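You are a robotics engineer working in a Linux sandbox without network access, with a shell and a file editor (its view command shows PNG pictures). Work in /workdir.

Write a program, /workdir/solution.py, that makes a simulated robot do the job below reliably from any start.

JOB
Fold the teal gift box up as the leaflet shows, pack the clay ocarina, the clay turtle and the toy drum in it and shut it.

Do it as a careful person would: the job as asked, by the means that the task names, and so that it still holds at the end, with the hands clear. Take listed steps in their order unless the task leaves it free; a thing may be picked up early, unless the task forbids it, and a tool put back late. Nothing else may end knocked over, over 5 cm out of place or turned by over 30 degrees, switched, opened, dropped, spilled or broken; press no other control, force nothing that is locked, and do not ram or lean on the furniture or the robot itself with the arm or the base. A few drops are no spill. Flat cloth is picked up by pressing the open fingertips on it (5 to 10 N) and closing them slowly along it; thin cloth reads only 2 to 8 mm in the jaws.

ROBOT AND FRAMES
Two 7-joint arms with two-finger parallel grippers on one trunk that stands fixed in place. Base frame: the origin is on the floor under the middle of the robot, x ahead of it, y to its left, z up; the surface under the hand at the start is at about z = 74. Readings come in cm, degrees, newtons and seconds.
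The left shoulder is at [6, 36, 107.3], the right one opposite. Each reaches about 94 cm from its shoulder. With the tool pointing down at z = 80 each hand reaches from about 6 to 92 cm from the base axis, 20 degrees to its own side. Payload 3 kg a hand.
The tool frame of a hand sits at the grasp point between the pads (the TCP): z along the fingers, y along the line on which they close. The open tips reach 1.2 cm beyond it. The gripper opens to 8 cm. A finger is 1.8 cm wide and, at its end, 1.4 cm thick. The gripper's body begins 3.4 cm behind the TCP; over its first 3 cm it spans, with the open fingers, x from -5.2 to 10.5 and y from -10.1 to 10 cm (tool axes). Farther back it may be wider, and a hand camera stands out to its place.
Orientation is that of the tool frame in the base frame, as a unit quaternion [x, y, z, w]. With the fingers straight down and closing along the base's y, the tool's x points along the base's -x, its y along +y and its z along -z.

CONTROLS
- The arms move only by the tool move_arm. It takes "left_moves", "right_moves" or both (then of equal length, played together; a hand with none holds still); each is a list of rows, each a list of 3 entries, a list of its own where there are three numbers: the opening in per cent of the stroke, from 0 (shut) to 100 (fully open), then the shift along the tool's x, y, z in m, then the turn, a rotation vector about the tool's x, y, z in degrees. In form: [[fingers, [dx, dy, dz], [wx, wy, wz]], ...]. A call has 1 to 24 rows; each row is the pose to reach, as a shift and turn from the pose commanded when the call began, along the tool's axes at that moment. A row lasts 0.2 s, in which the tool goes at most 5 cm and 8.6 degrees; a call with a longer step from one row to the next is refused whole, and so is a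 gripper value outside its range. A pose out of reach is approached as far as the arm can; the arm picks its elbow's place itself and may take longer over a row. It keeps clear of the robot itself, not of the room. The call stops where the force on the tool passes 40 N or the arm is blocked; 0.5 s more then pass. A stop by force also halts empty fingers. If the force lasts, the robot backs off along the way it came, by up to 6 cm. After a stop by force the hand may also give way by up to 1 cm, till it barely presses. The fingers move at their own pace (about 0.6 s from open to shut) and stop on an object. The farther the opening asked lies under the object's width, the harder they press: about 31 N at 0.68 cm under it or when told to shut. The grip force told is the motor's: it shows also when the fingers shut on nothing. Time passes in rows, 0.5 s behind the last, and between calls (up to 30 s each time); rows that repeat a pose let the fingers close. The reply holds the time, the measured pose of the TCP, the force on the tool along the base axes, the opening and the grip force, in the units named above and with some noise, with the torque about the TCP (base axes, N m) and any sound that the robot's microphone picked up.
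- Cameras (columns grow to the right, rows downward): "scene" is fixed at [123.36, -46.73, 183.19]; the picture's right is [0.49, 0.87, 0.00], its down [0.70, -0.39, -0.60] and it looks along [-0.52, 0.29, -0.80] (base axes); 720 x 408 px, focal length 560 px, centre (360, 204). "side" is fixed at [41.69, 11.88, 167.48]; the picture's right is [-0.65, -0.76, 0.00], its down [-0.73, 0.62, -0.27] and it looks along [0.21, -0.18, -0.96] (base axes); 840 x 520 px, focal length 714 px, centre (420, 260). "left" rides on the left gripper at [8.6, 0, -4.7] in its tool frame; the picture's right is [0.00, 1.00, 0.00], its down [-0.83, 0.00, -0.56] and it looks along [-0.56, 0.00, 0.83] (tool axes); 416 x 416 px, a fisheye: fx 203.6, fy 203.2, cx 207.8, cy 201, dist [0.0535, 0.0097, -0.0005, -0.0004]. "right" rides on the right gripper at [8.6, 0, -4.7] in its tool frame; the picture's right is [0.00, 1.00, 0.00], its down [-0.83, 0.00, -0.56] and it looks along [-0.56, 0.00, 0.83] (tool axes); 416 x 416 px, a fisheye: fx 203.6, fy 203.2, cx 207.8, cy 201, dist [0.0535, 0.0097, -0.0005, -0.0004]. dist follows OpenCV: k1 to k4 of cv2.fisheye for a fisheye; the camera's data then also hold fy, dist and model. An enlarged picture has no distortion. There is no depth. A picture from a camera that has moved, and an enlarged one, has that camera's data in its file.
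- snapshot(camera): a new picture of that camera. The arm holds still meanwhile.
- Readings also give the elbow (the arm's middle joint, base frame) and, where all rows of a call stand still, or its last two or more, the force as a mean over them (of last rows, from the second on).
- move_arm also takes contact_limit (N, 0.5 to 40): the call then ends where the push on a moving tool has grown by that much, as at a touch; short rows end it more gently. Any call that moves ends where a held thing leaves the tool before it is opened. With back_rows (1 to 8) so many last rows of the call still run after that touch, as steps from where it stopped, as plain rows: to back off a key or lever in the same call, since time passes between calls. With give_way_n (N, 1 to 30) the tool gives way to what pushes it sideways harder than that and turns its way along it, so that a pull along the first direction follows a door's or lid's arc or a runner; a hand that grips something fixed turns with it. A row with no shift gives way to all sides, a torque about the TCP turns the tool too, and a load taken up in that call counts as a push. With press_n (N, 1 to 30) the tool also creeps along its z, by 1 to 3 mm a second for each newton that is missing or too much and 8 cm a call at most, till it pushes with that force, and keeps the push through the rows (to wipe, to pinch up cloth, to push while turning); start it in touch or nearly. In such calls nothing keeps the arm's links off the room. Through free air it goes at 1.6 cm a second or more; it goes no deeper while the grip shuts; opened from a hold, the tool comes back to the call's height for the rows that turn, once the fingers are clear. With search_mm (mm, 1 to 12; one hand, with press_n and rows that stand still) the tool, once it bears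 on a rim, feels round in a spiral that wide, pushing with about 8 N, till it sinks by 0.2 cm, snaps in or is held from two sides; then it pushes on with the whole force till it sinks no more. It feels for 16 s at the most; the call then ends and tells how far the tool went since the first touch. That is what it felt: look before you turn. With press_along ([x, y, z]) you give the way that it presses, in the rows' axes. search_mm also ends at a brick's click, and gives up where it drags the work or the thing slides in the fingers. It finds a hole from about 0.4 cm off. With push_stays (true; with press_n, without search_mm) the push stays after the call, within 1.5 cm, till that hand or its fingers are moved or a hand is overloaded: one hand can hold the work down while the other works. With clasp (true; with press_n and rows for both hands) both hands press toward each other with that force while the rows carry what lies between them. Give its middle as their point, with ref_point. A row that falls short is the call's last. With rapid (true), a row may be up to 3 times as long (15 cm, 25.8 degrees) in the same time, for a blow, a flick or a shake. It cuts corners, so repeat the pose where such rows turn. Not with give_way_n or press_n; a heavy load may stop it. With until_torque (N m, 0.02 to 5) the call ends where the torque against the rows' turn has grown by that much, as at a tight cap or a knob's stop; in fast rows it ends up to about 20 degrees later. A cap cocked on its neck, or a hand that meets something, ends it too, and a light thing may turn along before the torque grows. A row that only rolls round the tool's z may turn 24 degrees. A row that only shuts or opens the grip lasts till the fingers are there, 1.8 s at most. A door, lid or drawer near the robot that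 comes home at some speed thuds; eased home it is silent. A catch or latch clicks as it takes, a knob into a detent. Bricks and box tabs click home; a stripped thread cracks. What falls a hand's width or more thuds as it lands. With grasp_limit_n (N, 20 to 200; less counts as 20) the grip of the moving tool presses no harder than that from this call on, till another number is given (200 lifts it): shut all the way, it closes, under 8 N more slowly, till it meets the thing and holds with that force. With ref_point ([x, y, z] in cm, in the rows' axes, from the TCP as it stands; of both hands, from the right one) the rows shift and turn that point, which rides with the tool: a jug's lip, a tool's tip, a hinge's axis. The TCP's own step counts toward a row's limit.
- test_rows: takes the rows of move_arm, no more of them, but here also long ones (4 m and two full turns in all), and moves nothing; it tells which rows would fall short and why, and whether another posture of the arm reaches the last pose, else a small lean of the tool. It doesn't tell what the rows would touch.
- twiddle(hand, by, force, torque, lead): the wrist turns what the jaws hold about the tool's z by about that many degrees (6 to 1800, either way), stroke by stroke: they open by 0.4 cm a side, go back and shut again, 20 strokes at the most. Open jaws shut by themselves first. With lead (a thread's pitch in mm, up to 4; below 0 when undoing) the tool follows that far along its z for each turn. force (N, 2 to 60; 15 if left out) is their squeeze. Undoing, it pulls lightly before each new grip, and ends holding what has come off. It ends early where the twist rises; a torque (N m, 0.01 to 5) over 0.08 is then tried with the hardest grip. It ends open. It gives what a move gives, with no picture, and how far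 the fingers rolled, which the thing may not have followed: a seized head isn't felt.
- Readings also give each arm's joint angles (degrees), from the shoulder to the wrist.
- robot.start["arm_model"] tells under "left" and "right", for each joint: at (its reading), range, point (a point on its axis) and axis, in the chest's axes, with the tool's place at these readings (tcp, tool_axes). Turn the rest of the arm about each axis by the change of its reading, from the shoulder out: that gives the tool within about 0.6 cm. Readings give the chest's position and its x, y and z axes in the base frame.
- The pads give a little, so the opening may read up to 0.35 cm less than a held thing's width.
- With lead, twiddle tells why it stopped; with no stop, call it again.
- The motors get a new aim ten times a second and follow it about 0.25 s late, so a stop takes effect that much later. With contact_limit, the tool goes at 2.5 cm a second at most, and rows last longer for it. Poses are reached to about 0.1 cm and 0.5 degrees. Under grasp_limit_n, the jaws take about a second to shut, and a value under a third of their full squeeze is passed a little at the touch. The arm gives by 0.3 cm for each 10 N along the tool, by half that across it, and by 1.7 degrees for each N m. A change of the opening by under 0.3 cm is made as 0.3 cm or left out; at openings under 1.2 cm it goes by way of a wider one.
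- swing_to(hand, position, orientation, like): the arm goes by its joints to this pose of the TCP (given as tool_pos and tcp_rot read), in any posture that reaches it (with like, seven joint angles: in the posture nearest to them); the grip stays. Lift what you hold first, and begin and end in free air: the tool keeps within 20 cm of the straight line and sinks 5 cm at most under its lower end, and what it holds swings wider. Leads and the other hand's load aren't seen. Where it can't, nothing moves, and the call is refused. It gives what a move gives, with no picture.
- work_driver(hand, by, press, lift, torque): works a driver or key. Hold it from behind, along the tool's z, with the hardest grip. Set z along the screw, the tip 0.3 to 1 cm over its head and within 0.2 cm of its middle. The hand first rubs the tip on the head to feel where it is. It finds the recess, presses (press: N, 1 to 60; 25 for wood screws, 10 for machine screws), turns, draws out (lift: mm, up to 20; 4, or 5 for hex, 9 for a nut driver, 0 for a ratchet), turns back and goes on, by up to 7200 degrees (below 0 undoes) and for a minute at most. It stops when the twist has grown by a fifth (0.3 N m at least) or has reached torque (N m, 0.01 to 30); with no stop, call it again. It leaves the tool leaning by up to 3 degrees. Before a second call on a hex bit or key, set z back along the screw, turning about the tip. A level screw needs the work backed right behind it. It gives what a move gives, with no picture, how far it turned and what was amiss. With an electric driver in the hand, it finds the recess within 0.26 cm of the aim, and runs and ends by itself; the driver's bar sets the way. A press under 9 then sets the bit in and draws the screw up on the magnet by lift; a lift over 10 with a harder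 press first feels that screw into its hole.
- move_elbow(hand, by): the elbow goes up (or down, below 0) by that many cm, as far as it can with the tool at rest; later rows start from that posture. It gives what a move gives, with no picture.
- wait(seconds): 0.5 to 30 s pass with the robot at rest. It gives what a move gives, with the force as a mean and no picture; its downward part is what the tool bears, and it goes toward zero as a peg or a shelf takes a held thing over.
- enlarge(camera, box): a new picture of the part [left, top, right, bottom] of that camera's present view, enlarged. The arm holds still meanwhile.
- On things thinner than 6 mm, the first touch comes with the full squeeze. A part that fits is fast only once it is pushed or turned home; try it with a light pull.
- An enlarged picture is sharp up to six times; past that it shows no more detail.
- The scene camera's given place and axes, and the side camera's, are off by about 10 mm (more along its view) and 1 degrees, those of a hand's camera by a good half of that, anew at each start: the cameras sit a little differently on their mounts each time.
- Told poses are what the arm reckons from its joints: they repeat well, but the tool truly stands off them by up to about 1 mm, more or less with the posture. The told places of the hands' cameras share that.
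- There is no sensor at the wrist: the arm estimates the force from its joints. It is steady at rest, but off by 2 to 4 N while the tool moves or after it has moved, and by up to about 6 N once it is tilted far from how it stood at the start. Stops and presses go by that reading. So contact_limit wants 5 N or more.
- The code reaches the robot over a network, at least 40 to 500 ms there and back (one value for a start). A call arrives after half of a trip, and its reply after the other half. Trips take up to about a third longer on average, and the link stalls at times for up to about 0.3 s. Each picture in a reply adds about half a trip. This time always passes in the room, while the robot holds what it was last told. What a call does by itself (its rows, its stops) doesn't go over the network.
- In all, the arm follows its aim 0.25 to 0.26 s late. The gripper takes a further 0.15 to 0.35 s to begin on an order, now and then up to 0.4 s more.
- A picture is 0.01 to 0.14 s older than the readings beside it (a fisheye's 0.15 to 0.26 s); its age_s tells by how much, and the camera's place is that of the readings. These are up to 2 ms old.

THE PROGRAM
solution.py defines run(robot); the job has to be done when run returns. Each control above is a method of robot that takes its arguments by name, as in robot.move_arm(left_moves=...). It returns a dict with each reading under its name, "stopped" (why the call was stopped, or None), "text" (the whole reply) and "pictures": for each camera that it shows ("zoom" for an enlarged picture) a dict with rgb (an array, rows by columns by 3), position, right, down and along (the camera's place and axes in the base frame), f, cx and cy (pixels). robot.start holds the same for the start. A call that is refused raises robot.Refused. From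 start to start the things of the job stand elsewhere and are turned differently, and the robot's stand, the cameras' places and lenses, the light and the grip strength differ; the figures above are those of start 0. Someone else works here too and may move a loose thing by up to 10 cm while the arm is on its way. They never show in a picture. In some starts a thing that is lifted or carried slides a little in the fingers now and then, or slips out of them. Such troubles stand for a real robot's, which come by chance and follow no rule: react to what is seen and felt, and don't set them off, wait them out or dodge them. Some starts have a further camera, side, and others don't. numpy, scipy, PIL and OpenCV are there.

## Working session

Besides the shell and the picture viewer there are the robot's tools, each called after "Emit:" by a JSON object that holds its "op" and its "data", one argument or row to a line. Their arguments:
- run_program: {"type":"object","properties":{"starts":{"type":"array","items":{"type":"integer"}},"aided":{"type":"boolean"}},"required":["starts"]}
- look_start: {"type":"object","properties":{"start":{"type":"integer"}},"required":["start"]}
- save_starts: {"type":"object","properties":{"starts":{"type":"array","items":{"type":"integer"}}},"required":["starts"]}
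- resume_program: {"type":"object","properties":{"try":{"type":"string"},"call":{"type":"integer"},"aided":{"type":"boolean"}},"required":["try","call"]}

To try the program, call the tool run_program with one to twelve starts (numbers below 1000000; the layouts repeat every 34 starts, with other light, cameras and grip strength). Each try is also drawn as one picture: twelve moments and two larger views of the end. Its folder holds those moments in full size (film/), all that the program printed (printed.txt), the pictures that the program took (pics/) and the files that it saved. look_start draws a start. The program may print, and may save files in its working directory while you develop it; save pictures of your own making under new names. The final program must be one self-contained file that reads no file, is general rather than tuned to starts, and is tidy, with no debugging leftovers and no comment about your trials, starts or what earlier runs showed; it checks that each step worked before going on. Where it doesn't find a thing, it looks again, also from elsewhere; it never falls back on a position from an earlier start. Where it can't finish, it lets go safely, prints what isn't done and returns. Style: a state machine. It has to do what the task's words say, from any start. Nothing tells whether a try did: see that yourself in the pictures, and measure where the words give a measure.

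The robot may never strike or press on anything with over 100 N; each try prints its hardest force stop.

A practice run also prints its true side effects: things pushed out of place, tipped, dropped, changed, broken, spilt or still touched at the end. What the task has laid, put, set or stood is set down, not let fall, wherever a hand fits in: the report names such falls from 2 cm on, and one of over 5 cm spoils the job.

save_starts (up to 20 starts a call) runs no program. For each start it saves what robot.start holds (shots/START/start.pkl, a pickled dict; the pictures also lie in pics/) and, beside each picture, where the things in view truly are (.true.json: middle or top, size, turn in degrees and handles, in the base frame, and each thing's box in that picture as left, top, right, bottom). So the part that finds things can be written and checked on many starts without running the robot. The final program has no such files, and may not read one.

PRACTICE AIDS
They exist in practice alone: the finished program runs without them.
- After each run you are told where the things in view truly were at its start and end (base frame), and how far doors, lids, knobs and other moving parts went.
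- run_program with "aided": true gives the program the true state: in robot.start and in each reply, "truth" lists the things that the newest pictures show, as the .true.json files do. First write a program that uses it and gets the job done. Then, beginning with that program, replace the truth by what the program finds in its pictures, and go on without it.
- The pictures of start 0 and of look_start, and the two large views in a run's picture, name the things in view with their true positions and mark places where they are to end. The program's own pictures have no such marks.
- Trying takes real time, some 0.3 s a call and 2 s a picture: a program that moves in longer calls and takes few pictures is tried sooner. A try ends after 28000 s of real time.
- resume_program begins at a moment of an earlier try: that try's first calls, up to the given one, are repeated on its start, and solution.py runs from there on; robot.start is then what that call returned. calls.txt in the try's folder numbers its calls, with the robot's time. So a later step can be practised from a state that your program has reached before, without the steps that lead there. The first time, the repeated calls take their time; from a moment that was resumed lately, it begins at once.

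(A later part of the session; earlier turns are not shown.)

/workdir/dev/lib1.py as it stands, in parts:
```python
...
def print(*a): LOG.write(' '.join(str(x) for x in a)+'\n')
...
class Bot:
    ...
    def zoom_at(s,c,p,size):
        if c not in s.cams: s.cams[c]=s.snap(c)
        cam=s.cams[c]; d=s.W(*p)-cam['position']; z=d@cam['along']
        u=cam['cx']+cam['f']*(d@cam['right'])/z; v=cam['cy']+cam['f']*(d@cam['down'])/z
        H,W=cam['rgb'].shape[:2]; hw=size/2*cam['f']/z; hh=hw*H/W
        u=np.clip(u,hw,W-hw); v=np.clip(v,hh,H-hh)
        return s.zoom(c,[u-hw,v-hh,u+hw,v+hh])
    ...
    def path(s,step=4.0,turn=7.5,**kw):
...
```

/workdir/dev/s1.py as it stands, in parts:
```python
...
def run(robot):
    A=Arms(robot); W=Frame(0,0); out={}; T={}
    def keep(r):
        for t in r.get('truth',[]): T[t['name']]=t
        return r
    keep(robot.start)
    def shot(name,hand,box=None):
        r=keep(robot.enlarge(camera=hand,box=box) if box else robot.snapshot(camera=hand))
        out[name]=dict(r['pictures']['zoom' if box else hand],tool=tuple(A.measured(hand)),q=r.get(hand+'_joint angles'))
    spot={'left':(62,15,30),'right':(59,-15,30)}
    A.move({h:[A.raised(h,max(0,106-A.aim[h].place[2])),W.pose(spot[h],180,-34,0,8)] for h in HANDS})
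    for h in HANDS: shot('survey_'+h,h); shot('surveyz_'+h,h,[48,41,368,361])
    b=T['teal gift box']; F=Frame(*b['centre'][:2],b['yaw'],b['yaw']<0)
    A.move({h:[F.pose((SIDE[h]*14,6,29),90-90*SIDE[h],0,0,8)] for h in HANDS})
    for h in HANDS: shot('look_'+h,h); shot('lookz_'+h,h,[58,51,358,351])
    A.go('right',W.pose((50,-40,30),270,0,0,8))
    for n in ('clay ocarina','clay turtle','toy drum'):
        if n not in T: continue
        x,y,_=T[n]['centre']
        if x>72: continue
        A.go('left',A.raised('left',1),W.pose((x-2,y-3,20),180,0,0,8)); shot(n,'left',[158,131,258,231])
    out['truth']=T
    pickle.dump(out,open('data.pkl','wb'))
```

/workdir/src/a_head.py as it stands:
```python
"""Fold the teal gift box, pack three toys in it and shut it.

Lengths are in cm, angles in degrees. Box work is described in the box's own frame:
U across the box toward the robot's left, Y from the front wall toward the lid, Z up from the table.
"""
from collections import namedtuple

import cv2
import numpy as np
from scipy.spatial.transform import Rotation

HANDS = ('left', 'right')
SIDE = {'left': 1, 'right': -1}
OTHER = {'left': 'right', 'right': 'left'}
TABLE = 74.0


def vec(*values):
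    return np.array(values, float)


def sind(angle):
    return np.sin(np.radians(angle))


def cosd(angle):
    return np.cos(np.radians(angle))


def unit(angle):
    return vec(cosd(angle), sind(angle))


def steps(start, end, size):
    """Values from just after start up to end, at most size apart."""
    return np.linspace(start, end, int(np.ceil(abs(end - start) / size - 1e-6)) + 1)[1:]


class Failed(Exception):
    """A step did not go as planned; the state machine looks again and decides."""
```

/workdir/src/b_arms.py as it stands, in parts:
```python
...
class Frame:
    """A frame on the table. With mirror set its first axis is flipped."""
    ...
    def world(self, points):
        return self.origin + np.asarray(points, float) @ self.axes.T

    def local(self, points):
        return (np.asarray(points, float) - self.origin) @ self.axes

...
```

View /workdir/v/a.png

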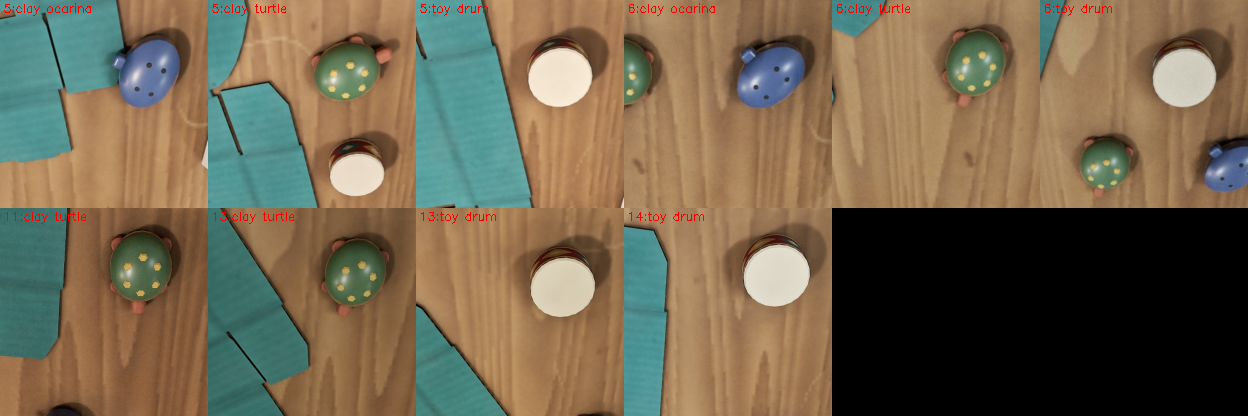

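```bash
cd /workdir
cat > src/c_box.py <<'EOF'
# ---------------------------------------------------------------- the card

SKIN = 0.15             # half the card's thickness
SIDE_AT, END_AT = 7.65, 7.16    # creases round the base, from its middle
WALL = 5.11             # height of the walls
INNER_EDGE = 17.72      # free edge of the inner wall in the flat blank
LID = 13.3
FLAP_AT, FLAP = 25.57, 4.3
WING_AT, WING = 7.19, 4.28

Panel = namedtuple('Panel', 'parent way at outline')


def whole(*half):
    """An outline that is symmetric about the box's middle line."""
    return [*half, *[(-u, y) for u, y in reversed(half)]]


def cut_blank():
    """The panels of the flat blank. Each hangs on its parent by a crease at that distance that way."""
    panels = {
        'base': Panel(None, 0, 0, whole((SIDE_AT, -END_AT), (SIDE_AT, END_AT))),
        'front wall': Panel('base', 270, END_AT, whole((7.8, -END_AT), (7.8, -12.27))),
        'wall top': Panel('front wall', 270, 12.27, whole((7.35, -12.27), (7.35, -12.95))),
        'inner wall': Panel('wall top', 270, 12.95, whole((7.35, -12.95), (7.02, -INNER_EDGE), (6.05, -INNER_EDGE),
                                                          (5.65, -18.02), (2.7, -18.02), (2.35, -INNER_EDGE))),
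        'back wall': Panel('base', 90, END_AT, whole((7.8, END_AT), (7.8, 12.27))),
        'lid': Panel('back wall', 90, 12.27, whole((WING_AT, 12.27), (WING_AT, FLAP_AT))),
        'flap': Panel('lid', 90, FLAP_AT, whole((6.75, FLAP_AT), (5.6, 29.9))),
    }
    wing = vec((WING_AT, 13), (8.3, 13.25), (9.4, 14.3), (10.55, 15.9), (11.47, 17.65), (11.47, 23.1), (WING_AT, 25))
    side = vec((SIDE_AT, -6.82), (12.75, -6.82), (12.75, 6.82), (SIDE_AT, 6.82))
    ear = vec((7.95, 6.82), (12.55, 6.82), (12.55, 10.7), (11.6, 12.65), (7.95, 12.7))
    for hand, s in SIDE.items():
        panels[hand + ' wing'] = Panel('lid', 90 - 90 * s, WING_AT, wing * (s, 1))
        panels[hand + ' side'] = Panel('base', 90 - 90 * s, SIDE_AT, side * (s, 1))
        panels[hand + ' back ear'] = Panel(hand + ' side', 90, 6.82, ear * (s, 1))
        panels[hand + ' front ear'] = Panel(hand + ' side', 270, 6.82, ear * (s, -1))
    return panels


PANELS = cut_blank()
CREASES = [name for name in PANELS if name != 'base']


def rim(outline, spacing):
    """Points along an outline, and the outward direction at each."""
    corners = vec(*outline)
    sense = np.sign(cv2.contourArea(corners.astype(np.float32), True))
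    points, outward = [], []
    for a, b in zip(corners, np.roll(corners, -1, 0)):
        length = np.linalg.norm(b - a)
        count = int(np.ceil(length / spacing))
        points += [a + (b - a) * (k + 0.5) / count for k in range(count)]
        outward += [vec(b[1] - a[1], a[0] - b[0]) * sense / length] * count
    return vec(*points), vec(*outward)


RIMS = {name: rim(panel.outline, 0.6) for name, panel in PANELS.items()}


class Box(Frame):
    """Where the box stands and how far each crease is folded."""

    def __init__(self, x, y, yaw, folds=None):
        super().__init__(x, y, yaw, mirror=sind(yaw) < 0)
        self.stand = vec(x, y, yaw)
        self.folds = {**dict.fromkeys(CREASES, 0.0), **(folds or {})}
        self.placed = {'base': (self.axes, self.world((0, 0, SKIN)))}
        for name in CREASES:
            parent, way, at, _ = PANELS[name]
            out, up, angle = vec(*unit(way), 0), vec(0, 0, 1), self.folds[name]
            turn = (np.eye(3) + (cosd(angle) - 1) * (np.outer(out, out) + np.outer(up, up))
                    + sind(angle) * (np.outer(up, out) - np.outer(out, up)))
            axes, origin = self.placed[parent]
            self.placed[name] = axes @ turn, origin + axes @ (out - turn @ out) * at

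    def refolded(self, folds):
        return Box(*self.stand, {**self.folds, **folds})

    def face(self, name, points, eye=None):
        """Points of the flat blank where that panel has them now: on the face turned to the eye, if given."""
        axes, origin = self.placed[name]
        lift = 0.0 if eye is None else SKIN * np.sign((eye - origin) @ axes[:, 2])
        return origin + np.asarray(points, float) @ axes[:, :2].T + lift * axes[:, 2]

    def edges(self):
        return np.vstack([self.face(name, RIMS[name][0]) for name in PANELS])


EOF
cat > src/d_eyes.py <<'EOF'
# ---------------------------------------------------------------- pictures

def disc(radius):
    return cv2.getStructuringElement(cv2.MORPH_ELLIPSE, (2 * radius + 1,) * 2)


def morph(mask, operation, radius):
    return cv2.morphologyEx(mask.astype(np.uint8), operation, disc(radius)) > 0


def sample(image, pixels):
    return map_coordinates(image, pixels[:, ::-1].T, order=1, mode='nearest')


class View:
    """An undistorted picture of a hand's camera, sorted by colour."""

    def __init__(self, hand, picture, tool_axes):
        self.hand, self.tool_axes = hand, tool_axes
        self.told = vec(*picture['position']), np.c_[picture['right'], picture['down'], picture['along']]
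        self.f, self.centre = picture['f'], vec(picture['cx'], picture['cy']) - 0.5
        self.rgb = cv2.GaussianBlur(picture['rgb'].astype(np.float32), (0, 0), 0.7)
        self.hue, self.saturation, self.value = cv2.split(cv2.cvtColor(self.rgb / 255, cv2.COLOR_RGB2HSV))
        red, green, blue = cv2.split(self.rgb)
        tint = (green + blue) / 2 - red - 0.04 * green
        foreign = morph((self.saturation < 0.2) | (self.hue < 150) & (self.hue > 70) | (self.hue > 208)
                        & (self.hue < 260), cv2.MORPH_OPEN, 2)
        self.unknown = morph(foreign, cv2.MORPH_DILATE, 2)
        self.teal = morph((tint > 0) & ~foreign, cv2.MORPH_OPEN, 1)
        fine = (cv2.resize(tint, None, fx=3, fy=3) > 0).astype(np.uint8)
        fine &= cv2.resize(morph(self.teal, cv2.MORPH_DILATE, 1).astype(np.uint8), None, fx=3, fy=3)
        outside, inside = (cv2.distanceTransform(mask, cv2.DIST_L2, 5) for mask in (1 - fine, fine))
        self.gap = (outside - inside + fine - 0.5)[1::3, 1::3] / 3
        self.mount(np.zeros(6))

    def mount(self, error):
        """Corrects the told camera by a shift and a turn in the tool's axes."""
        place, axes = self.told
        self.eye = place + self.tool_axes @ error[:3]
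        self.axes = Rotation.from_rotvec(self.tool_axes @ np.radians(error[3:])).as_matrix() @ axes

    def project(self, points):
        seen = (points - self.eye) @ self.axes
        return self.centre + self.f * seen[..., :2] / np.maximum(seen[..., 2:], 1)

    def floor(self, pixels, z):
        """Where the rays through these pixels meet the level z."""
        rays = np.c_[(pixels - self.centre) / self.f, np.ones(len(pixels))] @ self.axes.T
        return self.eye + rays * (z - self.eye[2]) / np.minimum(rays[:, 2:], -0.05)

    def shows(self, pixels):
        return np.all((pixels > 2) & (pixels < vec(*self.hue.shape[::-1]) - 3), axis=-1)

    def silhouette(self, box):
        mask = np.zeros(self.hue.shape, np.uint8)
        for name, panel in PANELS.items():
            corners = self.project(box.face(name, panel.outline, self.eye))
            cv2.fillPoly(mask, [np.round(corners * 16).astype(np.int32)], 1, shift=4)
        return morph(mask, cv2.MORPH_CLOSE, 1)

    def skyline(self, box):
        """For each panel, the points of its rim that lie on the outline of the whole box."""
        filled = self.silhouette(box).astype(np.float32)
        depth = cv2.distanceTransform(filled.astype(np.uint8), cv2.DIST_L2, 3)
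        picks = {}
        for name, (points, outward) in RIMS.items():
            pixels = self.project(box.face(name, points, self.eye))
            beyond = self.project(box.face(name, points + 0.5 * outward, self.eye))
            keep = (sample(depth, pixels) < 1.6) & (sample(depth, beyond) < sample(depth, pixels) + 0.2)
            picks[name] = points[keep & self.shows(pixels) & (sample(self.unknown.astype(np.float32), pixels) < 0.5)]
        return picks

    def gaps(self, box, picks):
        """How many pixels each of those points lies off the teal outline."""
        return sample(self.gap, self.project(np.vstack([box.face(n, p, self.eye) for n, p in picks.items()])))


def misfit(views, box):
    """The share of the box's silhouettes that disagrees with the teal in the pictures."""
    wrong = area = 0
    for view in views:
        drawn = view.silhouette(box)
        _, labels = cv2.connectedComponents(view.teal.astype(np.uint8))
        teal = np.isin(labels, labels[drawn & view.teal])
        wrong += np.sum((drawn ^ morph(teal, cv2.MORPH_CLOSE, 2)) & ~view.unknown)
        area += np.sum(drawn & ~view.unknown)
    return wrong / max(area, 1)


def fit(views, build, start, spread, slacks):
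    """Adjusts the numbers from which build makes the box till its outline lies on the teal one."""
    numbers = start
    for slack in slacks:
        box = build(numbers)
        picks = [view.skyline(box) for view in views]

        def residuals(values):
            trial = build(values)
            gaps = np.concatenate([view.gaps(trial, pick) for view, pick in zip(views, picks)]) / slack
            return np.r_[np.sign(gaps) * np.sqrt(np.log1p(gaps ** 2)), (values - start) / spread]

        for _ in range(3):
            now = residuals(numbers)
            slopes = np.array([residuals(numbers + nudge) - now for nudge in np.diag(spread) / 100]).T * 100
            step = np.linalg.lstsq(slopes, -now, rcond=None)[0] * spread
            numbers = min((numbers + share * step for share in (0.0, 0.3, 1.0, 2.0)),
                          key=lambda values: np.sum(residuals(values) ** 2))
    return numbers


def fit_box(views, guess, loose, slacks=(8, 4, 2, 1)):
    """Fits the box's stand and the loose creases."""
    def build(values):
        return Box(*values[:3], {**guess.folds, **dict(zip(loose, values[3:]))})

    start = np.r_[guess.stand, [guess.folds[name] for name in loose]]
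    return build(fit(views, build, start, np.r_[4, 4, 10, [20] * len(loose)], slacks))


def search_box(views, folds):
    """Finds the box, folded like that, anywhere on the table by the biggest teal patch of each view."""
    found = []
    flat = np.vstack([Box(0, 0, 90, folds).face(name, RIMS[name][0]) for name in PANELS])[:, :2]
    behind = -(flat[:, 0].min() + flat[:, 0].max()) / 2
    for view in views:
        count, labels, stats, _ = cv2.connectedComponentsWithStats(view.teal.astype(np.uint8))
        if count < 2:
            continue
        pixels = np.argwhere(labels == 1 + np.argmax(stats[1:, cv2.CC_STAT_AREA]))[:, ::-1]
        (x, y), size, angle = cv2.minAreaRect(view.floor(pixels, TABLE + 1)[:, :2].astype(np.float32))
        for way in (angle + 90 * (size[0] < size[1]) + turn for turn in (0, 180)):
            found.append(fit_box(views, Box(*(vec(x, y) - behind * unit(way)), way - 90, folds), [], (16, 8, 4)))
    return found


def calibrate(views, box):
    """Fits the flat blank and the mounts of both cameras together."""
    def build(values):
        for view in views:
            view.mount(values[3:].reshape(2, 6)[HANDS.index(view.hand)])
        return Box(*values[:3], box.folds)

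    spread = np.r_[4, 4, 10, np.tile([0.5, 0.5, 0.5, 0.6, 0.6, 0.6], 2)]
    numbers = fit(views, build, np.r_[box.stand, np.zeros(12)], spread, (6, 3, 1.5, 1, 1))
    return build(numbers), dict(zip(HANDS, numbers[3:].reshape(2, 6)))


EOF
sed -i 's/^from scipy.spatial.transform import Rotation/from scipy.ndimage import map_coordinates\nfrom scipy.spatial.transform import Rotation/' src/a_head.py
cat > dev/load.py <<'EOF'
import glob
def load(parts='abcde'):
    g={}
    exec(compile(''.join(open(f).read() for f in sorted(glob.glob('/workdir/src/[%s]_*.py'%parts))),'src','exec'),g)
    return g
EOF
cat > dev/v1.py <<'EOF'
import pickle,sys,time,load
globals().update(load.load())
np.set_printoptions(precision=2,suppress=True,linewidth=200)
def views_of(d): return [View(h,d[k+h],d[k+h]['tool'][1]) for k in ('surveyz_','lookz_') for h in HANDS]
def draw(v,box):
    im=cv2.resize(v.rgb[...,::-1].clip(0,255).astype(np.uint8),None,fx=2,fy=2)
    im[cv2.resize(v.unknown.astype(np.uint8),None,fx=2,fy=2)>0]//=2
    for n,p in v.skyline(box).items():
        for q in v.project(box.face(n,p,v.eye)): cv2.circle(im,tuple(np.round((q*2+0.5)*16).astype(int)),16,(0,0,255),-1,shift=4)
    return im
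if __name__=='__main__':
  for s in sys.argv[1:]:
    d=pickle.load(open(f'/workdir/runs/036_start{s}/data.pkl','rb')); t=time.process_time()
    V=views_of(d); t1=time.process_time()
    c=search_box(V[:2],{}); m=[misfit(V[:2],b) for b in c]; b=c[np.argmin(m)]; t2=time.process_time()
    b2,mt=calibrate(V,b); T=d['truth']['teal gift box']; tr=vec(*T['centre'][:2],T['yaw'])
    e=lambda b:(b.stand-tr+180)%360-180
    g=np.concatenate([v.gaps(b2,v.skyline(b2)) for v in V])
    print(s,np.array(m),e(b),e(b2),'mis %.3f gap %.2f %.2f'%(misfit(V,b2),np.median(g),np.median(abs(g))),mt['left'],mt['right'],'t %.1f %.1f %.1f'%(t1-t,t2-t1,time.process_time()-t2))
  cv2.imwrite('/workdir/v/a.png',np.hstack([draw(V[1],b2),draw(V[2],b2)]))
EOF
cd dev && python3 v1.py 5 6 11 13 14 15 16 17 22 23 26 30
```

```text
5 [0.12 0.05 0.12 0.05] [-0.27  0.69  0.21] [-0.06  0.21  0.37] mis 0.016 gap 0.01 0.15 [ 0.79  0.27 -0.42  0.1  -0.36 -0.24] [-0.3  -0.54 -0.06  0.34 -0.23 -0.08] t 0.1 0.3 0.7
6 [0.11 0.05 0.11 0.05] [-0.    0.18 -0.29] [-0.09  0.25 -0.12] mis 0.016 gap -0.00 0.15 [ 0.46  0.32 -0.85  0.12  0.48 -0.05] [-0.46  0.03  0.4  -0.29 -0.19 -0.43] t 0.2 0.3 0.9
11 [0.07 0.15 0.07 0.15] [ 0.18 -0.5  -0.02] [-0.06 -0.05  0.78] mis 0.039 gap 0.05 0.18 [-0.12  0.48  0.2   0.17  0.69 -0.5 ] [-0.18 -0.32  0.31 -0.06 -0.07 -0.96] t 0.1 0.3 0.7
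13 [0.12 0.05 0.12 0.05] [ 0.08  0.55 -0.16] [ 0.14  0.02 -0.39] mis 0.017 gap 0.00 0.18 [ 0.72  0.32 -0.24  0.07 -0.37  0.3 ] [-0.67 -0.28  0.71  0.44 -0.48  0.16] t 0.2 0.3 0.8
14 [0.01 0.1  0.01 0.1 ] [ 0.14 -0.11  0.16] [0.13 0.07 0.03] mis 0.015 gap -0.03 0.15 [-0.15 -0.2   0.13 -0.24 -0.03  0.08] [-0.47  0.03  0.24 -0.28  0.18 -0.03] t 0.2 0.3 0.8
15 [0.12 0.03 0.12 0.03] [ 0.66  0.43 -0.47] [-0.14  0.14 -0.28] mis 0.021 gap -0.04 0.15 [ 0.11 -0.36  0.68  0.18  0.91  0.14] [ 0.16 -0.11  0.01  0.14  0.41  0.15] t 0.2 0.3 0.8
16 [0.04 0.12 0.12 0.05] [-0.27  0.09 -0.08] [-0.05 -0.01 -0.19] mis 0.015 gap -0.08 0.20 [-0.66  0.13 -0.05  0.15  0.08  0.03] [ 0.34  0.04 -0.73 -0.04 -0.11  0.43] t 0.2 0.3 0.7
17 [0.06 0.13 0.06 0.13] [-0.1   0.07  0.28] [-0.02  0.09  0.64] mis 0.026 gap 0.03 0.15 [ 0.23 -0.07 -0.53  0.19 -0.37 -0.  ] [ 0.47  0.28 -0.21  0.07 -0.22 -0.16] t 0.2 0.3 0.9
22 [0.13 0.07 0.13 0.07] [-0.39  0.48 -0.94] [ 0.22  0.04 -0.72] mis 0.019 gap 0.00 0.16 [ 0.5   0.07 -1.05  0.32 -0.42  0.26] [-0.27 -0.15 -0.45 -0.11 -0.18 -0.01] t 0.2 0.3 0.8
23 [0.12 0.04 0.12 0.04] [-0.    0.15  0.51] [-0.06  0.16  0.17] mis 0.015 gap -0.03 0.17 [-0.5  -0.33  0.86 -0.24  0.11  0.26] [-0.31 -0.09  0.34 -0.13  0.03  0.57] t 0.2 0.3 0.7
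26 [0.13 0.05 0.13 0.05] [ 0.5   0.3  -0.08] [ 0.    0.05 -0.24] mis 0.025 gap 0.00 0.13 [0.38 0.32 0.11 0.53 0.   0.36] [ 0.63 -0.48 -0.08 -0.31  0.33  0.01] t 0.1 0.3 0.9
30 [0.07 0.14 0.07 0.14] [0.28 0.52 0.35] [ 0.01 -0.08  0.47] mis 0.018 gap 0.01 0.17 [ 0.08 -0.25 -0.33  0.39 -0.14 -0.75] [ 0.24 -0.87 -0.23  0.    1.01 -0.21] t 0.2 0.3 0.7
```

```bash
cd /workdir/dev && cat > v2.py <<'EOF'
from v1 import *
acc={}
for s in (5,6,11,13,14,15,16,17,22,23,26,30):
    d=pickle.load(open(f'/workdir/runs/036_start{s}/data.pkl','rb'))
    V=views_of(d); c=search_box(V[:2],{}); b=min(c,key=lambda b:misfit(V[:2],b)); b,mt=calibrate(V,b)
    for v in V:
        for n,p in v.skyline(b).items():
            w=b.face(n,p,v.eye); g=sample(v.gap,v.project(w))*((w-v.eye)@v.axes[:,2])/v.f
            for q,x in zip(p,g): acc.setdefault((n.replace('left ','').replace('right ',''),round(abs(q[0]),1),round(q[1],1)),[]).append(x)
last=None
for k in sorted(acc,key=lambda k:(k[0],k[2],k[1])):
    if len(acc[k])<25: continue
    if k[0]!=last: print('\n'+k[0],end=': '); last=k[0]
    print('(%.1f,%.1f)%+.2f'%(k[1],k[2],np.median(acc[k])),end=' ')
EOF
python3 v2.py
```

```text
back ear: (12.6,7.1)-0.02 (12.6,7.7)+0.01 (12.6,8.2)+0.00 (12.6,8.8)+0.00 (12.6,9.3)+0.00 (12.6,9.9)+0.00 (12.6,10.4)+0.02 (12.4,10.9)+0.02 (12.2,11.4)-0.01 (12.0,11.9)+0.01 (8.0,12.4)-0.25 (11.7,12.4)+0.04 (8.2,12.7)-0.07 (8.7,12.7)-0.05 (9.3,12.7)-0.04 (9.8,12.7)-0.04 (10.3,12.7)-0.04 (10.8,12.7)-0.04 (11.3,12.7)+0.03 
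back wall: (7.5,12.3)-0.39 
flap: (6.7,25.8)-0.02 (6.5,26.4)+0.04 (6.4,26.9)+0.04 (6.2,27.5)+0.04 (6.1,28.0)+0.05 (6.0,28.5)+0.05 (5.8,29.1)+0.06 (5.7,29.6)+0.14 (0.0,29.9)+0.01 (0.6,29.9)+0.00 (1.2,29.9)+0.01 (1.8,29.9)+0.01 (2.4,29.9)+0.02 (2.9,29.9)+0.02 (3.5,29.9)+0.02 (4.1,29.9)+0.01 (4.7,29.9)+0.02 (5.3,29.9)+0.11 
front ear: (8.2,-12.7)+0.07 (8.7,-12.7)-0.01 (9.3,-12.7)-0.04 (9.8,-12.7)-0.04 (10.3,-12.7)-0.05 (10.8,-12.7)-0.04 (11.3,-12.7)+0.03 (11.7,-12.4)+0.06 (12.0,-11.9)+0.02 (12.2,-11.4)+0.01 (12.4,-10.9)+0.02 (12.6,-10.4)+0.03 (12.6,-9.9)+0.01 (12.6,-9.3)+0.01 (12.6,-8.8)+0.01 (12.6,-8.2)+0.01 (12.6,-7.7)+0.02 (12.6,-7.1)-0.00 
inner wall: (3.0,-18.0)+0.02 (3.6,-18.0)-0.01 (4.2,-18.0)-0.01 (4.8,-18.0)-0.02 (5.4,-18.0)+0.00 (2.5,-17.9)-0.00 (5.8,-17.9)-0.01 (0.3,-17.7)-0.03 (0.9,-17.7)-0.02 (1.5,-17.7)-0.02 (2.1,-17.7)-0.04 (6.3,-17.7)-0.04 (6.8,-17.7)+0.07 (7.0,-17.4)+0.03 (7.1,-16.8)-0.03 (7.1,-16.2)-0.02 (7.2,-15.6)-0.02 (7.2,-15.0)-0.01 (7.2,-14.4)-0.01 (7.3,-13.8)-0.00 (7.3,-13.2)+0.01 
lid: (7.2,12.6)-0.37 (7.2,25.3)-0.01 (6.9,25.6)-0.04 
side: (12.5,-6.8)-0.11 (12.8,-6.5)+0.07 (12.8,-5.9)+0.02 (12.8,-5.3)+0.02 (12.8,-4.7)+0.02 (12.8,-4.2)+0.02 (12.8,-3.6)+0.02 (12.8,-3.0)+0.02 (12.8,-2.4)+0.02 (12.8,-1.8)+0.02 (12.8,-1.2)+0.02 (12.8,-0.6)+0.01 (12.8,0.0)+0.01 (12.8,0.6)+0.01 (12.8,1.2)+0.01 (12.8,1.8)+0.01 (12.8,2.4)+0.01 (12.8,3.0)+0.01 (12.8,3.6)+0.01 (12.8,4.2)+0.01 (12.8,4.7)+0.02 (12.8,5.3)+0.01 (12.8,5.9)+0.02 (12.8,6.5)+0.06 (12.5,6.8)-0.11 
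wall top: (7.4,-12.8)-0.01 
wing: (7.5,13.1)-0.30 (8.5,13.4)-0.02 (8.9,13.8)-0.05 (9.2,14.1)-0.04 (9.5,14.5)-0.05 (9.8,14.9)-0.06 (10.1,15.3)-0.05 (10.4,15.7)-0.04 (10.7,16.1)-0.03 (10.9,16.6)-0.03 (11.1,17.0)-0.02 (11.4,17.4)+0.00 (11.5,17.9)+0.00 (11.5,18.5)-0.03 (11.5,19.0)-0.02 (11.5,19.6)-0.01 (11.5,20.1)-0.01 (11.5,20.6)-0.01 (11.5,21.2)-0.01 (11.5,21.7)-0.01 (11.5,22.3)+0.00 (11.5,22.8)+0.02 (11.2,23.2)-0.04 (10.7,23.5)-0.10 (10.1,23.7)-0.08 (9.6,23.9)-0.07 (9.1,24.2)-0.04 (8.5,24.4)-0.02 (8.0,24.6)+0.01 (7.5,24.9)-0.02 
```

View /workdir/v/a.png

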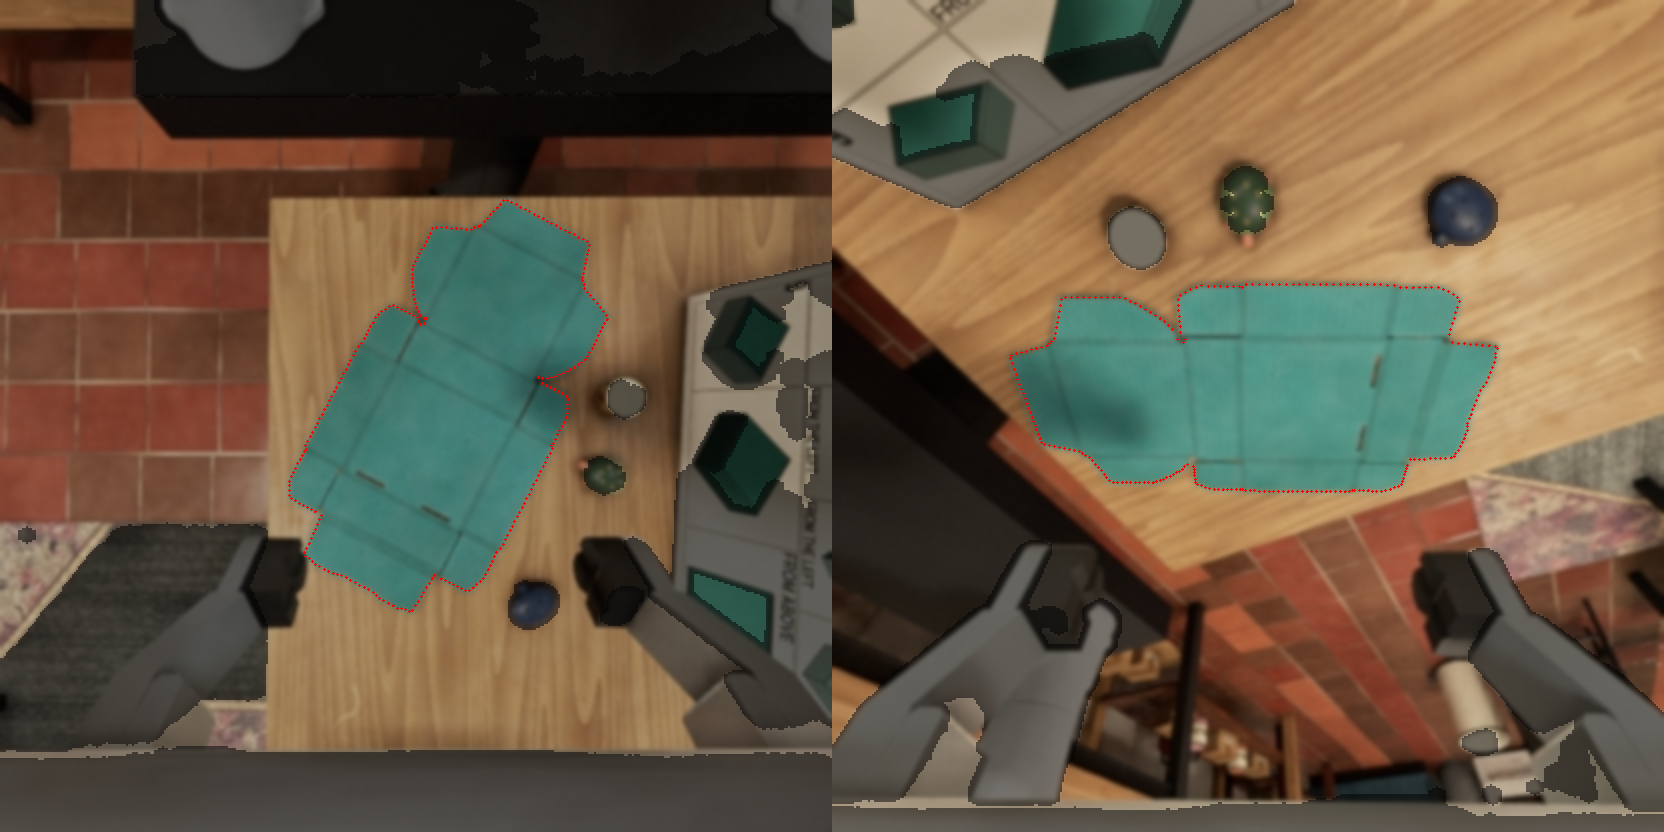

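```bash
cd /workdir && python3 - <<'EOF'
p='src/c_box.py'; s=open(p).read()
s=s.replace("(11.47, 17.65), (11.47, 23.1), (WING_AT, 25))","(11.47, 17.65), (11.47, 23.15), (WING_AT, 25))").replace("(9.4, 14.3), (10.55, 15.9)","(9.45, 14.3), (10.6, 15.9)").replace("(6.75, FLAP_AT), (5.6, 29.9)","(6.72, FLAP_AT), (5.52, 29.89)")
open(p,'w').write(s)
EOF
cat >> src/d_eyes.py <<'EOF'
# ---------------------------------------------------------------- toys and table

Kind = namedtuple('Kind', 'hues level bulge sizes radius slot')
Toy = namedtuple('Toy', 'place heading')
KINDS = {
    'clay ocarina': Kind((208, 260), 1.2, 1.1, (2.55, 1.9), 2.7, (-3.4, 1.6)),
    'clay turtle': Kind((70, 150), 1.2, 1.0, (2.15, 1.8), 3.3, (2.9, 1.6)),
    'toy drum': Kind(None, 2.2, 0.0, (2.05, 2.05), 2.1, (-0.6, -2.9)),
}


def sightings(view, kind, floor):
    """The patches that look like that toy standing on this floor, each with how far off its size is."""
    if kind.hues:
        mask = (view.hue > kind.hues[0]) & (view.hue < kind.hues[1]) & (view.saturation > 0.15)
    else:
        mask = (view.saturation < 0.31) & (view.value > 0.75 * np.median(view.value[view.saturation > 0.35]))
    mask = morph(morph(morph(mask, cv2.MORPH_OPEN, 1), cv2.MORPH_CLOSE, 2), cv2.MORPH_OPEN, 3)
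    for contour in cv2.findContours(mask.astype(np.uint8), cv2.RETR_EXTERNAL, cv2.CHAIN_APPROX_NONE)[0]:
        hull = cv2.convexHull(contour)
        pixels = hull[:, 0].astype(float)
        if not view.shows(pixels).all() or cv2.contourArea(contour) < 0.8 * cv2.contourArea(hull):
            continue
        m = cv2.moments(view.floor(pixels, floor + kind.level)[:, :2].astype(np.float32))
        if m['m00'] < 4:
            continue
        place = vec(m['m10'] / m['m00'], m['m01'] / m['m00'], floor)
        slant = (place - view.eye)[:2] / (view.eye[2] - floor - kind.level) * kind.bulge
        squares, ways = np.linalg.eigh(4 * vec((m['mu20'], m['mu11']), (m['mu11'], m['mu02'])) / m['m00']
                                       - np.outer(slant, slant))
        off = np.abs(np.sqrt(np.abs(squares[::-1])) - kind.sizes).max()
        if off < 0.6:
            yield off + np.linalg.norm(place - view.eye) / 100, Toy(place, np.degrees(np.arctan2(*ways[::-1, 1])))


class Desk:
    """The clear part of the table: its near and right edges, and what stands round it."""

    CELL = 0.5
    GRID = np.dstack(np.meshgrid(np.arange(10, 110, CELL), np.arange(-55, 55, CELL), [TABLE], indexing='ij'))

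    def __init__(self, views, box):
        wood, card = np.zeros((2, *self.GRID.shape[:2]), bool)
        for view in views:
            drawn = view.silhouette(box)
            round_it = morph(drawn, cv2.MORPH_DILATE, 14) & ~drawn & (view.saturation > 0.3)
            tone = np.log((view.rgb[..., ::2] + 3) / (view.rgb[..., 1:2] + 3))
            like = np.abs(tone - np.median(tone[round_it], axis=0)) < (0.09, 0.2)
            pixels = view.project(self.GRID.reshape(-1, 3))
            for cells, mask in ((wood, morph(like.all(axis=2), cv2.MORPH_OPEN, 3)), (card, drawn)):
                cells |= (view.shows(pixels) & (sample(mask.astype(np.float32), pixels) > 0.5)).reshape(cells.shape)
        _, labels = cv2.connectedComponents(morph(morph(wood | card, cv2.MORPH_CLOSE, 1), cv2.MORPH_OPEN, 2)
                                            .astype(np.uint8))
        row, column = self.cell(box.origin)
        self.clear = morph(labels == labels[row, column], cv2.MORPH_CLOSE, 8)
        bare = ~self.clear & ~morph(card, cv2.MORPH_DILATE, 2)
        first_row = self.edge(wood[:row, column:column + 40], bare[:row, column:column + 40])
        first_column = self.edge(wood[first_row:row + 20, :column].T, bare[first_row:row + 20, :column].T)
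        self.near, self.right = self.GRID[first_row, first_column, :2]
        border = morph(self.clear, cv2.MORPH_DILATE, 1) & ~self.clear
        border[:first_row + 6] = border[:, :first_column + 6] = False
        feet = self.GRID[border][::3]
        self.obstacles = np.vstack([feet + vec(0, LEAFLET_LEAN * z, z) for z in (1, 5, 9, 13, 17)])

    @staticmethod
    def edge(wood, bare):
        """The line at which mostly bare lines give way to mostly wooden ones."""
        return int(np.argmax(np.cumsum(bare.sum(axis=1) - wood.sum(axis=1)))) + 1

    def cell(self, place):
        index = np.round((place[:2] - self.GRID[0, 0, :2]) / self.CELL).astype(int)
        return tuple(np.clip(index, 0, vec(*self.GRID.shape[:2]).astype(int) - 1))

    def holds(self, place):
        return self.clear[self.cell(place)]


def find_toy(views, kind, desk, box):
    """The best sighting of that toy on the table or on the card, or None."""
    seen = [found for view in views for found in sightings(view, kind, TABLE) if desk.holds(found[1].place)]
    if not seen:
        return None
    toy = min(seen, key=lambda found: found[0])[1]
    if np.all(np.abs(box.local(toy.place)[:2]) < (SIDE_AT, END_AT)):
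        seen = [found for view in views for found in sightings(view, kind, TABLE + 2 * SKIN)
                if np.linalg.norm(found[1].place - toy.place) < 2]
    return min(seen, key=lambda found: found[0])[1] if seen else toy


EOF
sed -i "s/^TABLE = 74.0/TABLE = 74.0\nLEAFLET_LEAN = 0.5      # the leaflet leans away to the left by at least this much for each cm of height/" src/a_head.py
cd dev && cat > v3.py <<'EOF'
from v1 import *
ims=[]
for s in sys.argv[1:]:
    d=pickle.load(open(f'/workdir/runs/036_start{s}/data.pkl','rb'))
    V=views_of(d); c=search_box(V[:2],{}); b=min(c,key=lambda b:misfit(V[:2],b)); b,mt=calibrate(V,b)
    t=time.process_time(); D=Desk(V,b); out=''
    im=np.zeros((*D.clear.shape,3),np.uint8); px=V[1].project(D.GRID.reshape(-1,3)).reshape(*D.clear.shape,2).astype(np.float32)
    im=cv2.remap(V[1].rgb[...,::-1].clip(0,255).astype(np.uint8),px[...,0],px[...,1],1); im[~D.clear]//=3
    for p in D.obstacles[:len(D.obstacles)//5]: im[D.cell(p)]=(0,0,255)
    r,c=D.cell(vec(D.near,D.right)); im[r,::2]=im[::2,c]=(0,255,255)
    for n,k in KINDS.items():
        toy=find_toy(V,k,D,b); T=d['truth'].get(n)
        if toy is None: out+=' MISS '+n; continue
        im[D.cell(toy.place)]=(0,0,255)
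        e=(toy.place[:2]-T['centre'][:2]); e=vec(e@unit(T['yaw']),e@unit(T['yaw']+90))
        out+=' | %s %s %d'%(n[5:7],e,(toy.heading-T['yaw']+90)%180-90)
        if n in d:
            v=View('left',d[n],d[n]['tool'][1]); v.mount(mt['left']); t2=find_toy([v],k,D,b)
            if t2 is None: out+=' closeMISS'
            else: e=(t2.place[:2]-T['centre'][:2]); out+=' c%s %d'%(vec(e@unit(T['yaw']),e@unit(T['yaw']+90)),(t2.heading-T['yaw']+90)%180-90)
    print(s,D.near,D.right,len(D.obstacles),out)
    ims.append(cv2.resize(im[::-1,::-1],None,fx=1.7,fy=1.7,interpolation=0))
cv2.imwrite('/workdir/v/a.png',np.vstack([np.hstack(ims[i:i+4]) for i in range(0,12,4)]))
EOF
python3 v3.py 5 6 11 13 14 15 16 17 22 23 26 30
```

```text
5 23.5 -32.5 660  | oc [-0.22  0.32] -1 c[-0.24  0.16] -2 | tu [-0.65 -0.03] -5 c[-0.28  0.22] 1 | ru [ 0.02 -0.17] -68 c[ 0.13 -0.1 ] -46
6 28.5 -17.5 590  | oc [-0.26  0.33] -3 c[-0.06  0.26] -2 | tu [-0.64  0.27] 3 c[-0.69 -0.06] 0 | ru [0.13 0.09] 65 c[0.01 0.06] 1
11 33.5 -23.0 465  | oc [-0.23  0.68] 0 | tu [-0.85  0.12] 12 c[-0.86 -0.23] 2 | ru [0.21 0.07] 45 c[0.3  0.08] -84
13 23.5 -28.0 640  | oc [-0.14  0.37] -7 | tu [-0.37 -0.08] -16 c[-0.37  0.04] 0 | ru [0.1  0.17] -21 c[0.14 0.13] 4
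14 34.0 -37.5 440  | oc [0.22 0.06] -1 | tu [-0.71  0.07] 0 | ru [-0.01 -0.01] 10 c[-0.09 -0.09] -8
15 29.0 -27.5 595  | oc [0.05 0.35] 0 c[-0.01  0.2 ] 0 | tu [-0.59  0.04] 8 c[-0.65 -0.  ] 2 | ru [-0.01 -0.06] 46 c[-0.02  0.05] 87
16 23.5 -39.0 580  | oc [0.18 0.21] 0 c[0.34 0.38] 1 | tu [-0.52 -0.2 ] -5 c[-0.27  0.03] 0 | ru [-0.05 -0.43] 58
17 33.5 -22.5 535  | oc [-0.15  0.47] 1 | tu [-0.58  0.08] 2 c[-0.83 -0.06] 1 | ru [-0.17  0.01] 4
22 28.5 -33.0 610  | oc [-0.16  0.15] 0 | tu [-0.3   0.16] -8 c[-0.53  0.11] 0 | ru [-0.2 -0.3] -6 c[-0.06 -0.15] -42
23 28.5 -27.5 630  | oc [-0.13  0.02] 5 | tu [-0.51 -0.23] -5 c[-0.48 -0.25] -1 | ru [-0.05 -0.01] -15 c[ 0.13 -0.06] -18
26 38.5 -23.0 365  | oc [0.06 0.39] 1 | tu [-0.5  0. ] -5 c[-0.4   0.22] 0 | ru [-0.06  0.06] 3 c[-0.04 -0.08] 40
30 25.0 -33.0 735  | oc [-0.13  0.23] 15 | tu [-0.5   0.03] 1 c[-0.44 -0.13] 0 | ru [ 0.15 -0.  ] 24 c[ 0.16 -0.03] -42
```

View /workdir/v/a.png

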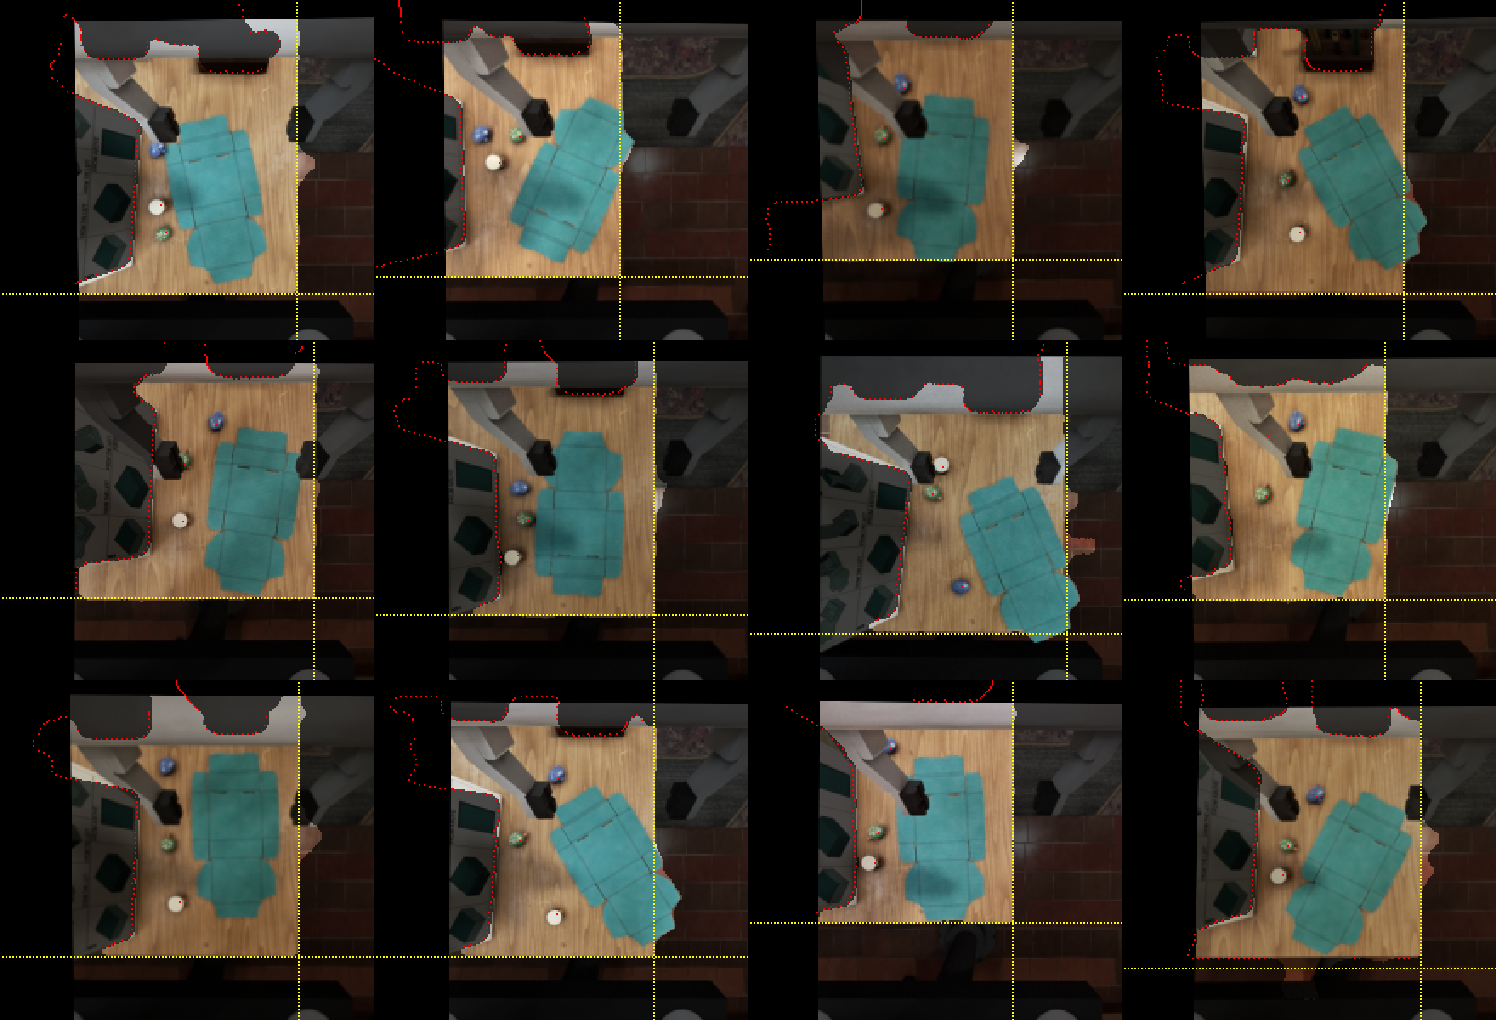

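```bash
cd /workdir && python3 - <<'EOF'
p='src/d_eyes.py'; s=open(p).read()
a=s.index("    def __init__(self, views, box):\n        wood, card"); b=s.index("    def cell(self, place):")
s=s[:a]+'''    def __init__(self, views, box):
        shape = self.GRID.shape[:2]
        clear, votes = np.zeros(shape, bool), np.zeros(shape)
        for view in views:
            drawn = view.silhouette(box)
            round_it = morph(drawn, cv2.MORPH_DILATE, 14) & ~drawn & (view.saturation > 0.3)
            tone = np.log((view.rgb[..., ::2] + 3) / (view.rgb[..., 1:2] + 3))
            like = np.all(np.abs(tone - np.median(tone[round_it], axis=0)) < (0.09, 0.2), axis=2)
            pixels = view.project(self.GRID.reshape(-1, 3))
            wood, card, shown = ((view.shows(pixels) & (sample(mask.astype(np.float32), pixels) > 0.5)).reshape(shape)
                                 for mask in (morph(like, cv2.MORPH_OPEN, 3), drawn, ~drawn & ~view.unknown))
            clear |= wood | card
            votes += 2 * wood - 1.0 * shown
        row, column = self.cell(box.origin)
        first_row = np.argmin(np.cumsum(votes[:row, column:column + 40].sum(axis=1))) + 1
        first_column = np.argmin(np.cumsum(votes[first_row:row + 30, :column].sum(axis=0))) + 1
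        self.near, self.right = self.GRID[first_row, first_column, :2]
        clear[:first_row] = clear[:, :first_column] = False
        _, labels = cv2.connectedComponents(morph(morph(clear, cv2.MORPH_CLOSE, 1), cv2.MORPH_OPEN, 2).astype(np.uint8))
        self.clear = morph(labels == labels[row, column], cv2.MORPH_CLOSE, 8)
        border = morph(self.clear, cv2.MORPH_DILATE, 1) & ~self.clear
        border[:first_row + 6] = border[:, :first_column + 6] = False
        feet = self.GRID[border][::3]
        self.obstacles = np.vstack([feet + vec(0, LEAFLET_LEAN * z, z) for z in (1, 5, 9, 13, 17)])

'''+s[b:]
open(p,'w').write(s)
EOF
cd dev && python3 v3.py 5 6 11 13 14 15 16 17 22 23 26 30 | cut -c1-22 | tr '\n' ';'
cat > mkdesk.py <<'EOF'
from v1 import *
import json,glob,os
out={}; ims=[]
for s in range(34):
    T={}
    for f in glob.glob(f'/workdir/shots/{s}/pics/*.true.json'):
        d=json.load(open(f)); d=d if isinstance(d,list) else d.get('things',d)
        for t in d: T[t['name']]=t
    tb=T['teal gift box']; b=Box(*tb['centre'][:2],tb['yaw']); p=f'/workdir/runs/036_start{s}/data.pkl'
    if os.path.exists(p):
        V=views_of(pickle.load(open(p,'rb'))); b,_=calibrate(V,b)
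    else:
        st=pickle.load(open(f'/workdir/shots/{s}/start.pkl','rb'))['pictures']; V=[]
        for c in ('scene','side'):
            if c not in st: continue
            v=View('left',st[c],np.eye(3)); f=fit_box([v],b,[],(12,8,4,2)); dd=b.stand-f.stand
            if misfit([v],f)<0.3 and abs(dd[:2]).max()<6: v.mount(np.r_[dd[:2],0,0,0,0]); V.append(v)
        if not V: print(s,'no view'); continue
    D=Desk(V,b)
    toys={n:(vec(*T[n]['centre'][:2],74),T[n]['yaw']) for n in KINDS}
    L=T['leaflet']; F=Frame(*L['centre'][:2],L['yaw']); feet=F.world([(x,-9.65,0) for x in np.arange(-21,21.1,1.5)])
    far=D.obstacles[(D.obstacles[:,0]>84)&(D.obstacles[:,2]<76)]-vec(0,0.5,1); feet=np.vstack([feet,far[far[:,1]<feet[:,1].min()-3]]) if os.path.exists(p) else feet
    out[s]=dict(stand=b.stand,near=D.near,right=D.right,toys=toys,obstacles=np.vstack([feet+vec(0,0.5*z,z) for z in (1,5,9,13,17)]))
    print(s,D.near,D.right,end='; ')
pickle.dump(out,open('desks.pkl','wb'))
EOF
python3 mkdesk.py
```

```text
5 24.0 -32.5 620  | oc;6 28.5 -17.5 590  | oc;11 33.5 -23.0 465  | o;13 24.0 -27.5 640  | o;14 34.0 -37.5 440  | o;15 29.0 -27.5 595  | o;16 24.0 -23.0 485  | o;17 34.0 -22.5 530  | o;22 29.0 -32.5 605  | o;23 29.0 -27.5 625  | o;26 39.0 -22.5 365  | o;30 29.0 -33.0 615  | o;0 29.0 -32.5; 1 28.5 -33.5; 2 24.0 -17.5; 3 23.5 -18.5; 4 33.0 -37.5; 5 24.0 -32.5; 6 28.5 -17.5; 7 23.5 -18.0; 8 28.5 -28.0; 9 23.5 -32.5; 10 29.0 -32.5; 11 33.5 -23.0; 12 24.0 -28.0; 13 24.0 -27.5; 14 34.0 -37.5; 15 29.0 -27.5; 16 24.0 -23.0; 17 34.0 -22.5; 18 24.0 -22.5; 19 29.0 -32.5; 20 33.5 -27.5; 21 34.0 -23.0; 22 29.0 -32.5; 23 29.0 -27.5; 24 24.0 -18.0; 25 23.5 -23.0; 26 39.0 -22.5; 27 24.0 -37.5; 28 29.0 -27.5; 29 29.5 -27.5; 30 29.0 -33.0; 31 29.5 -32.5; 32 34.5 -27.5; 33 32.5 -33.0; 
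```

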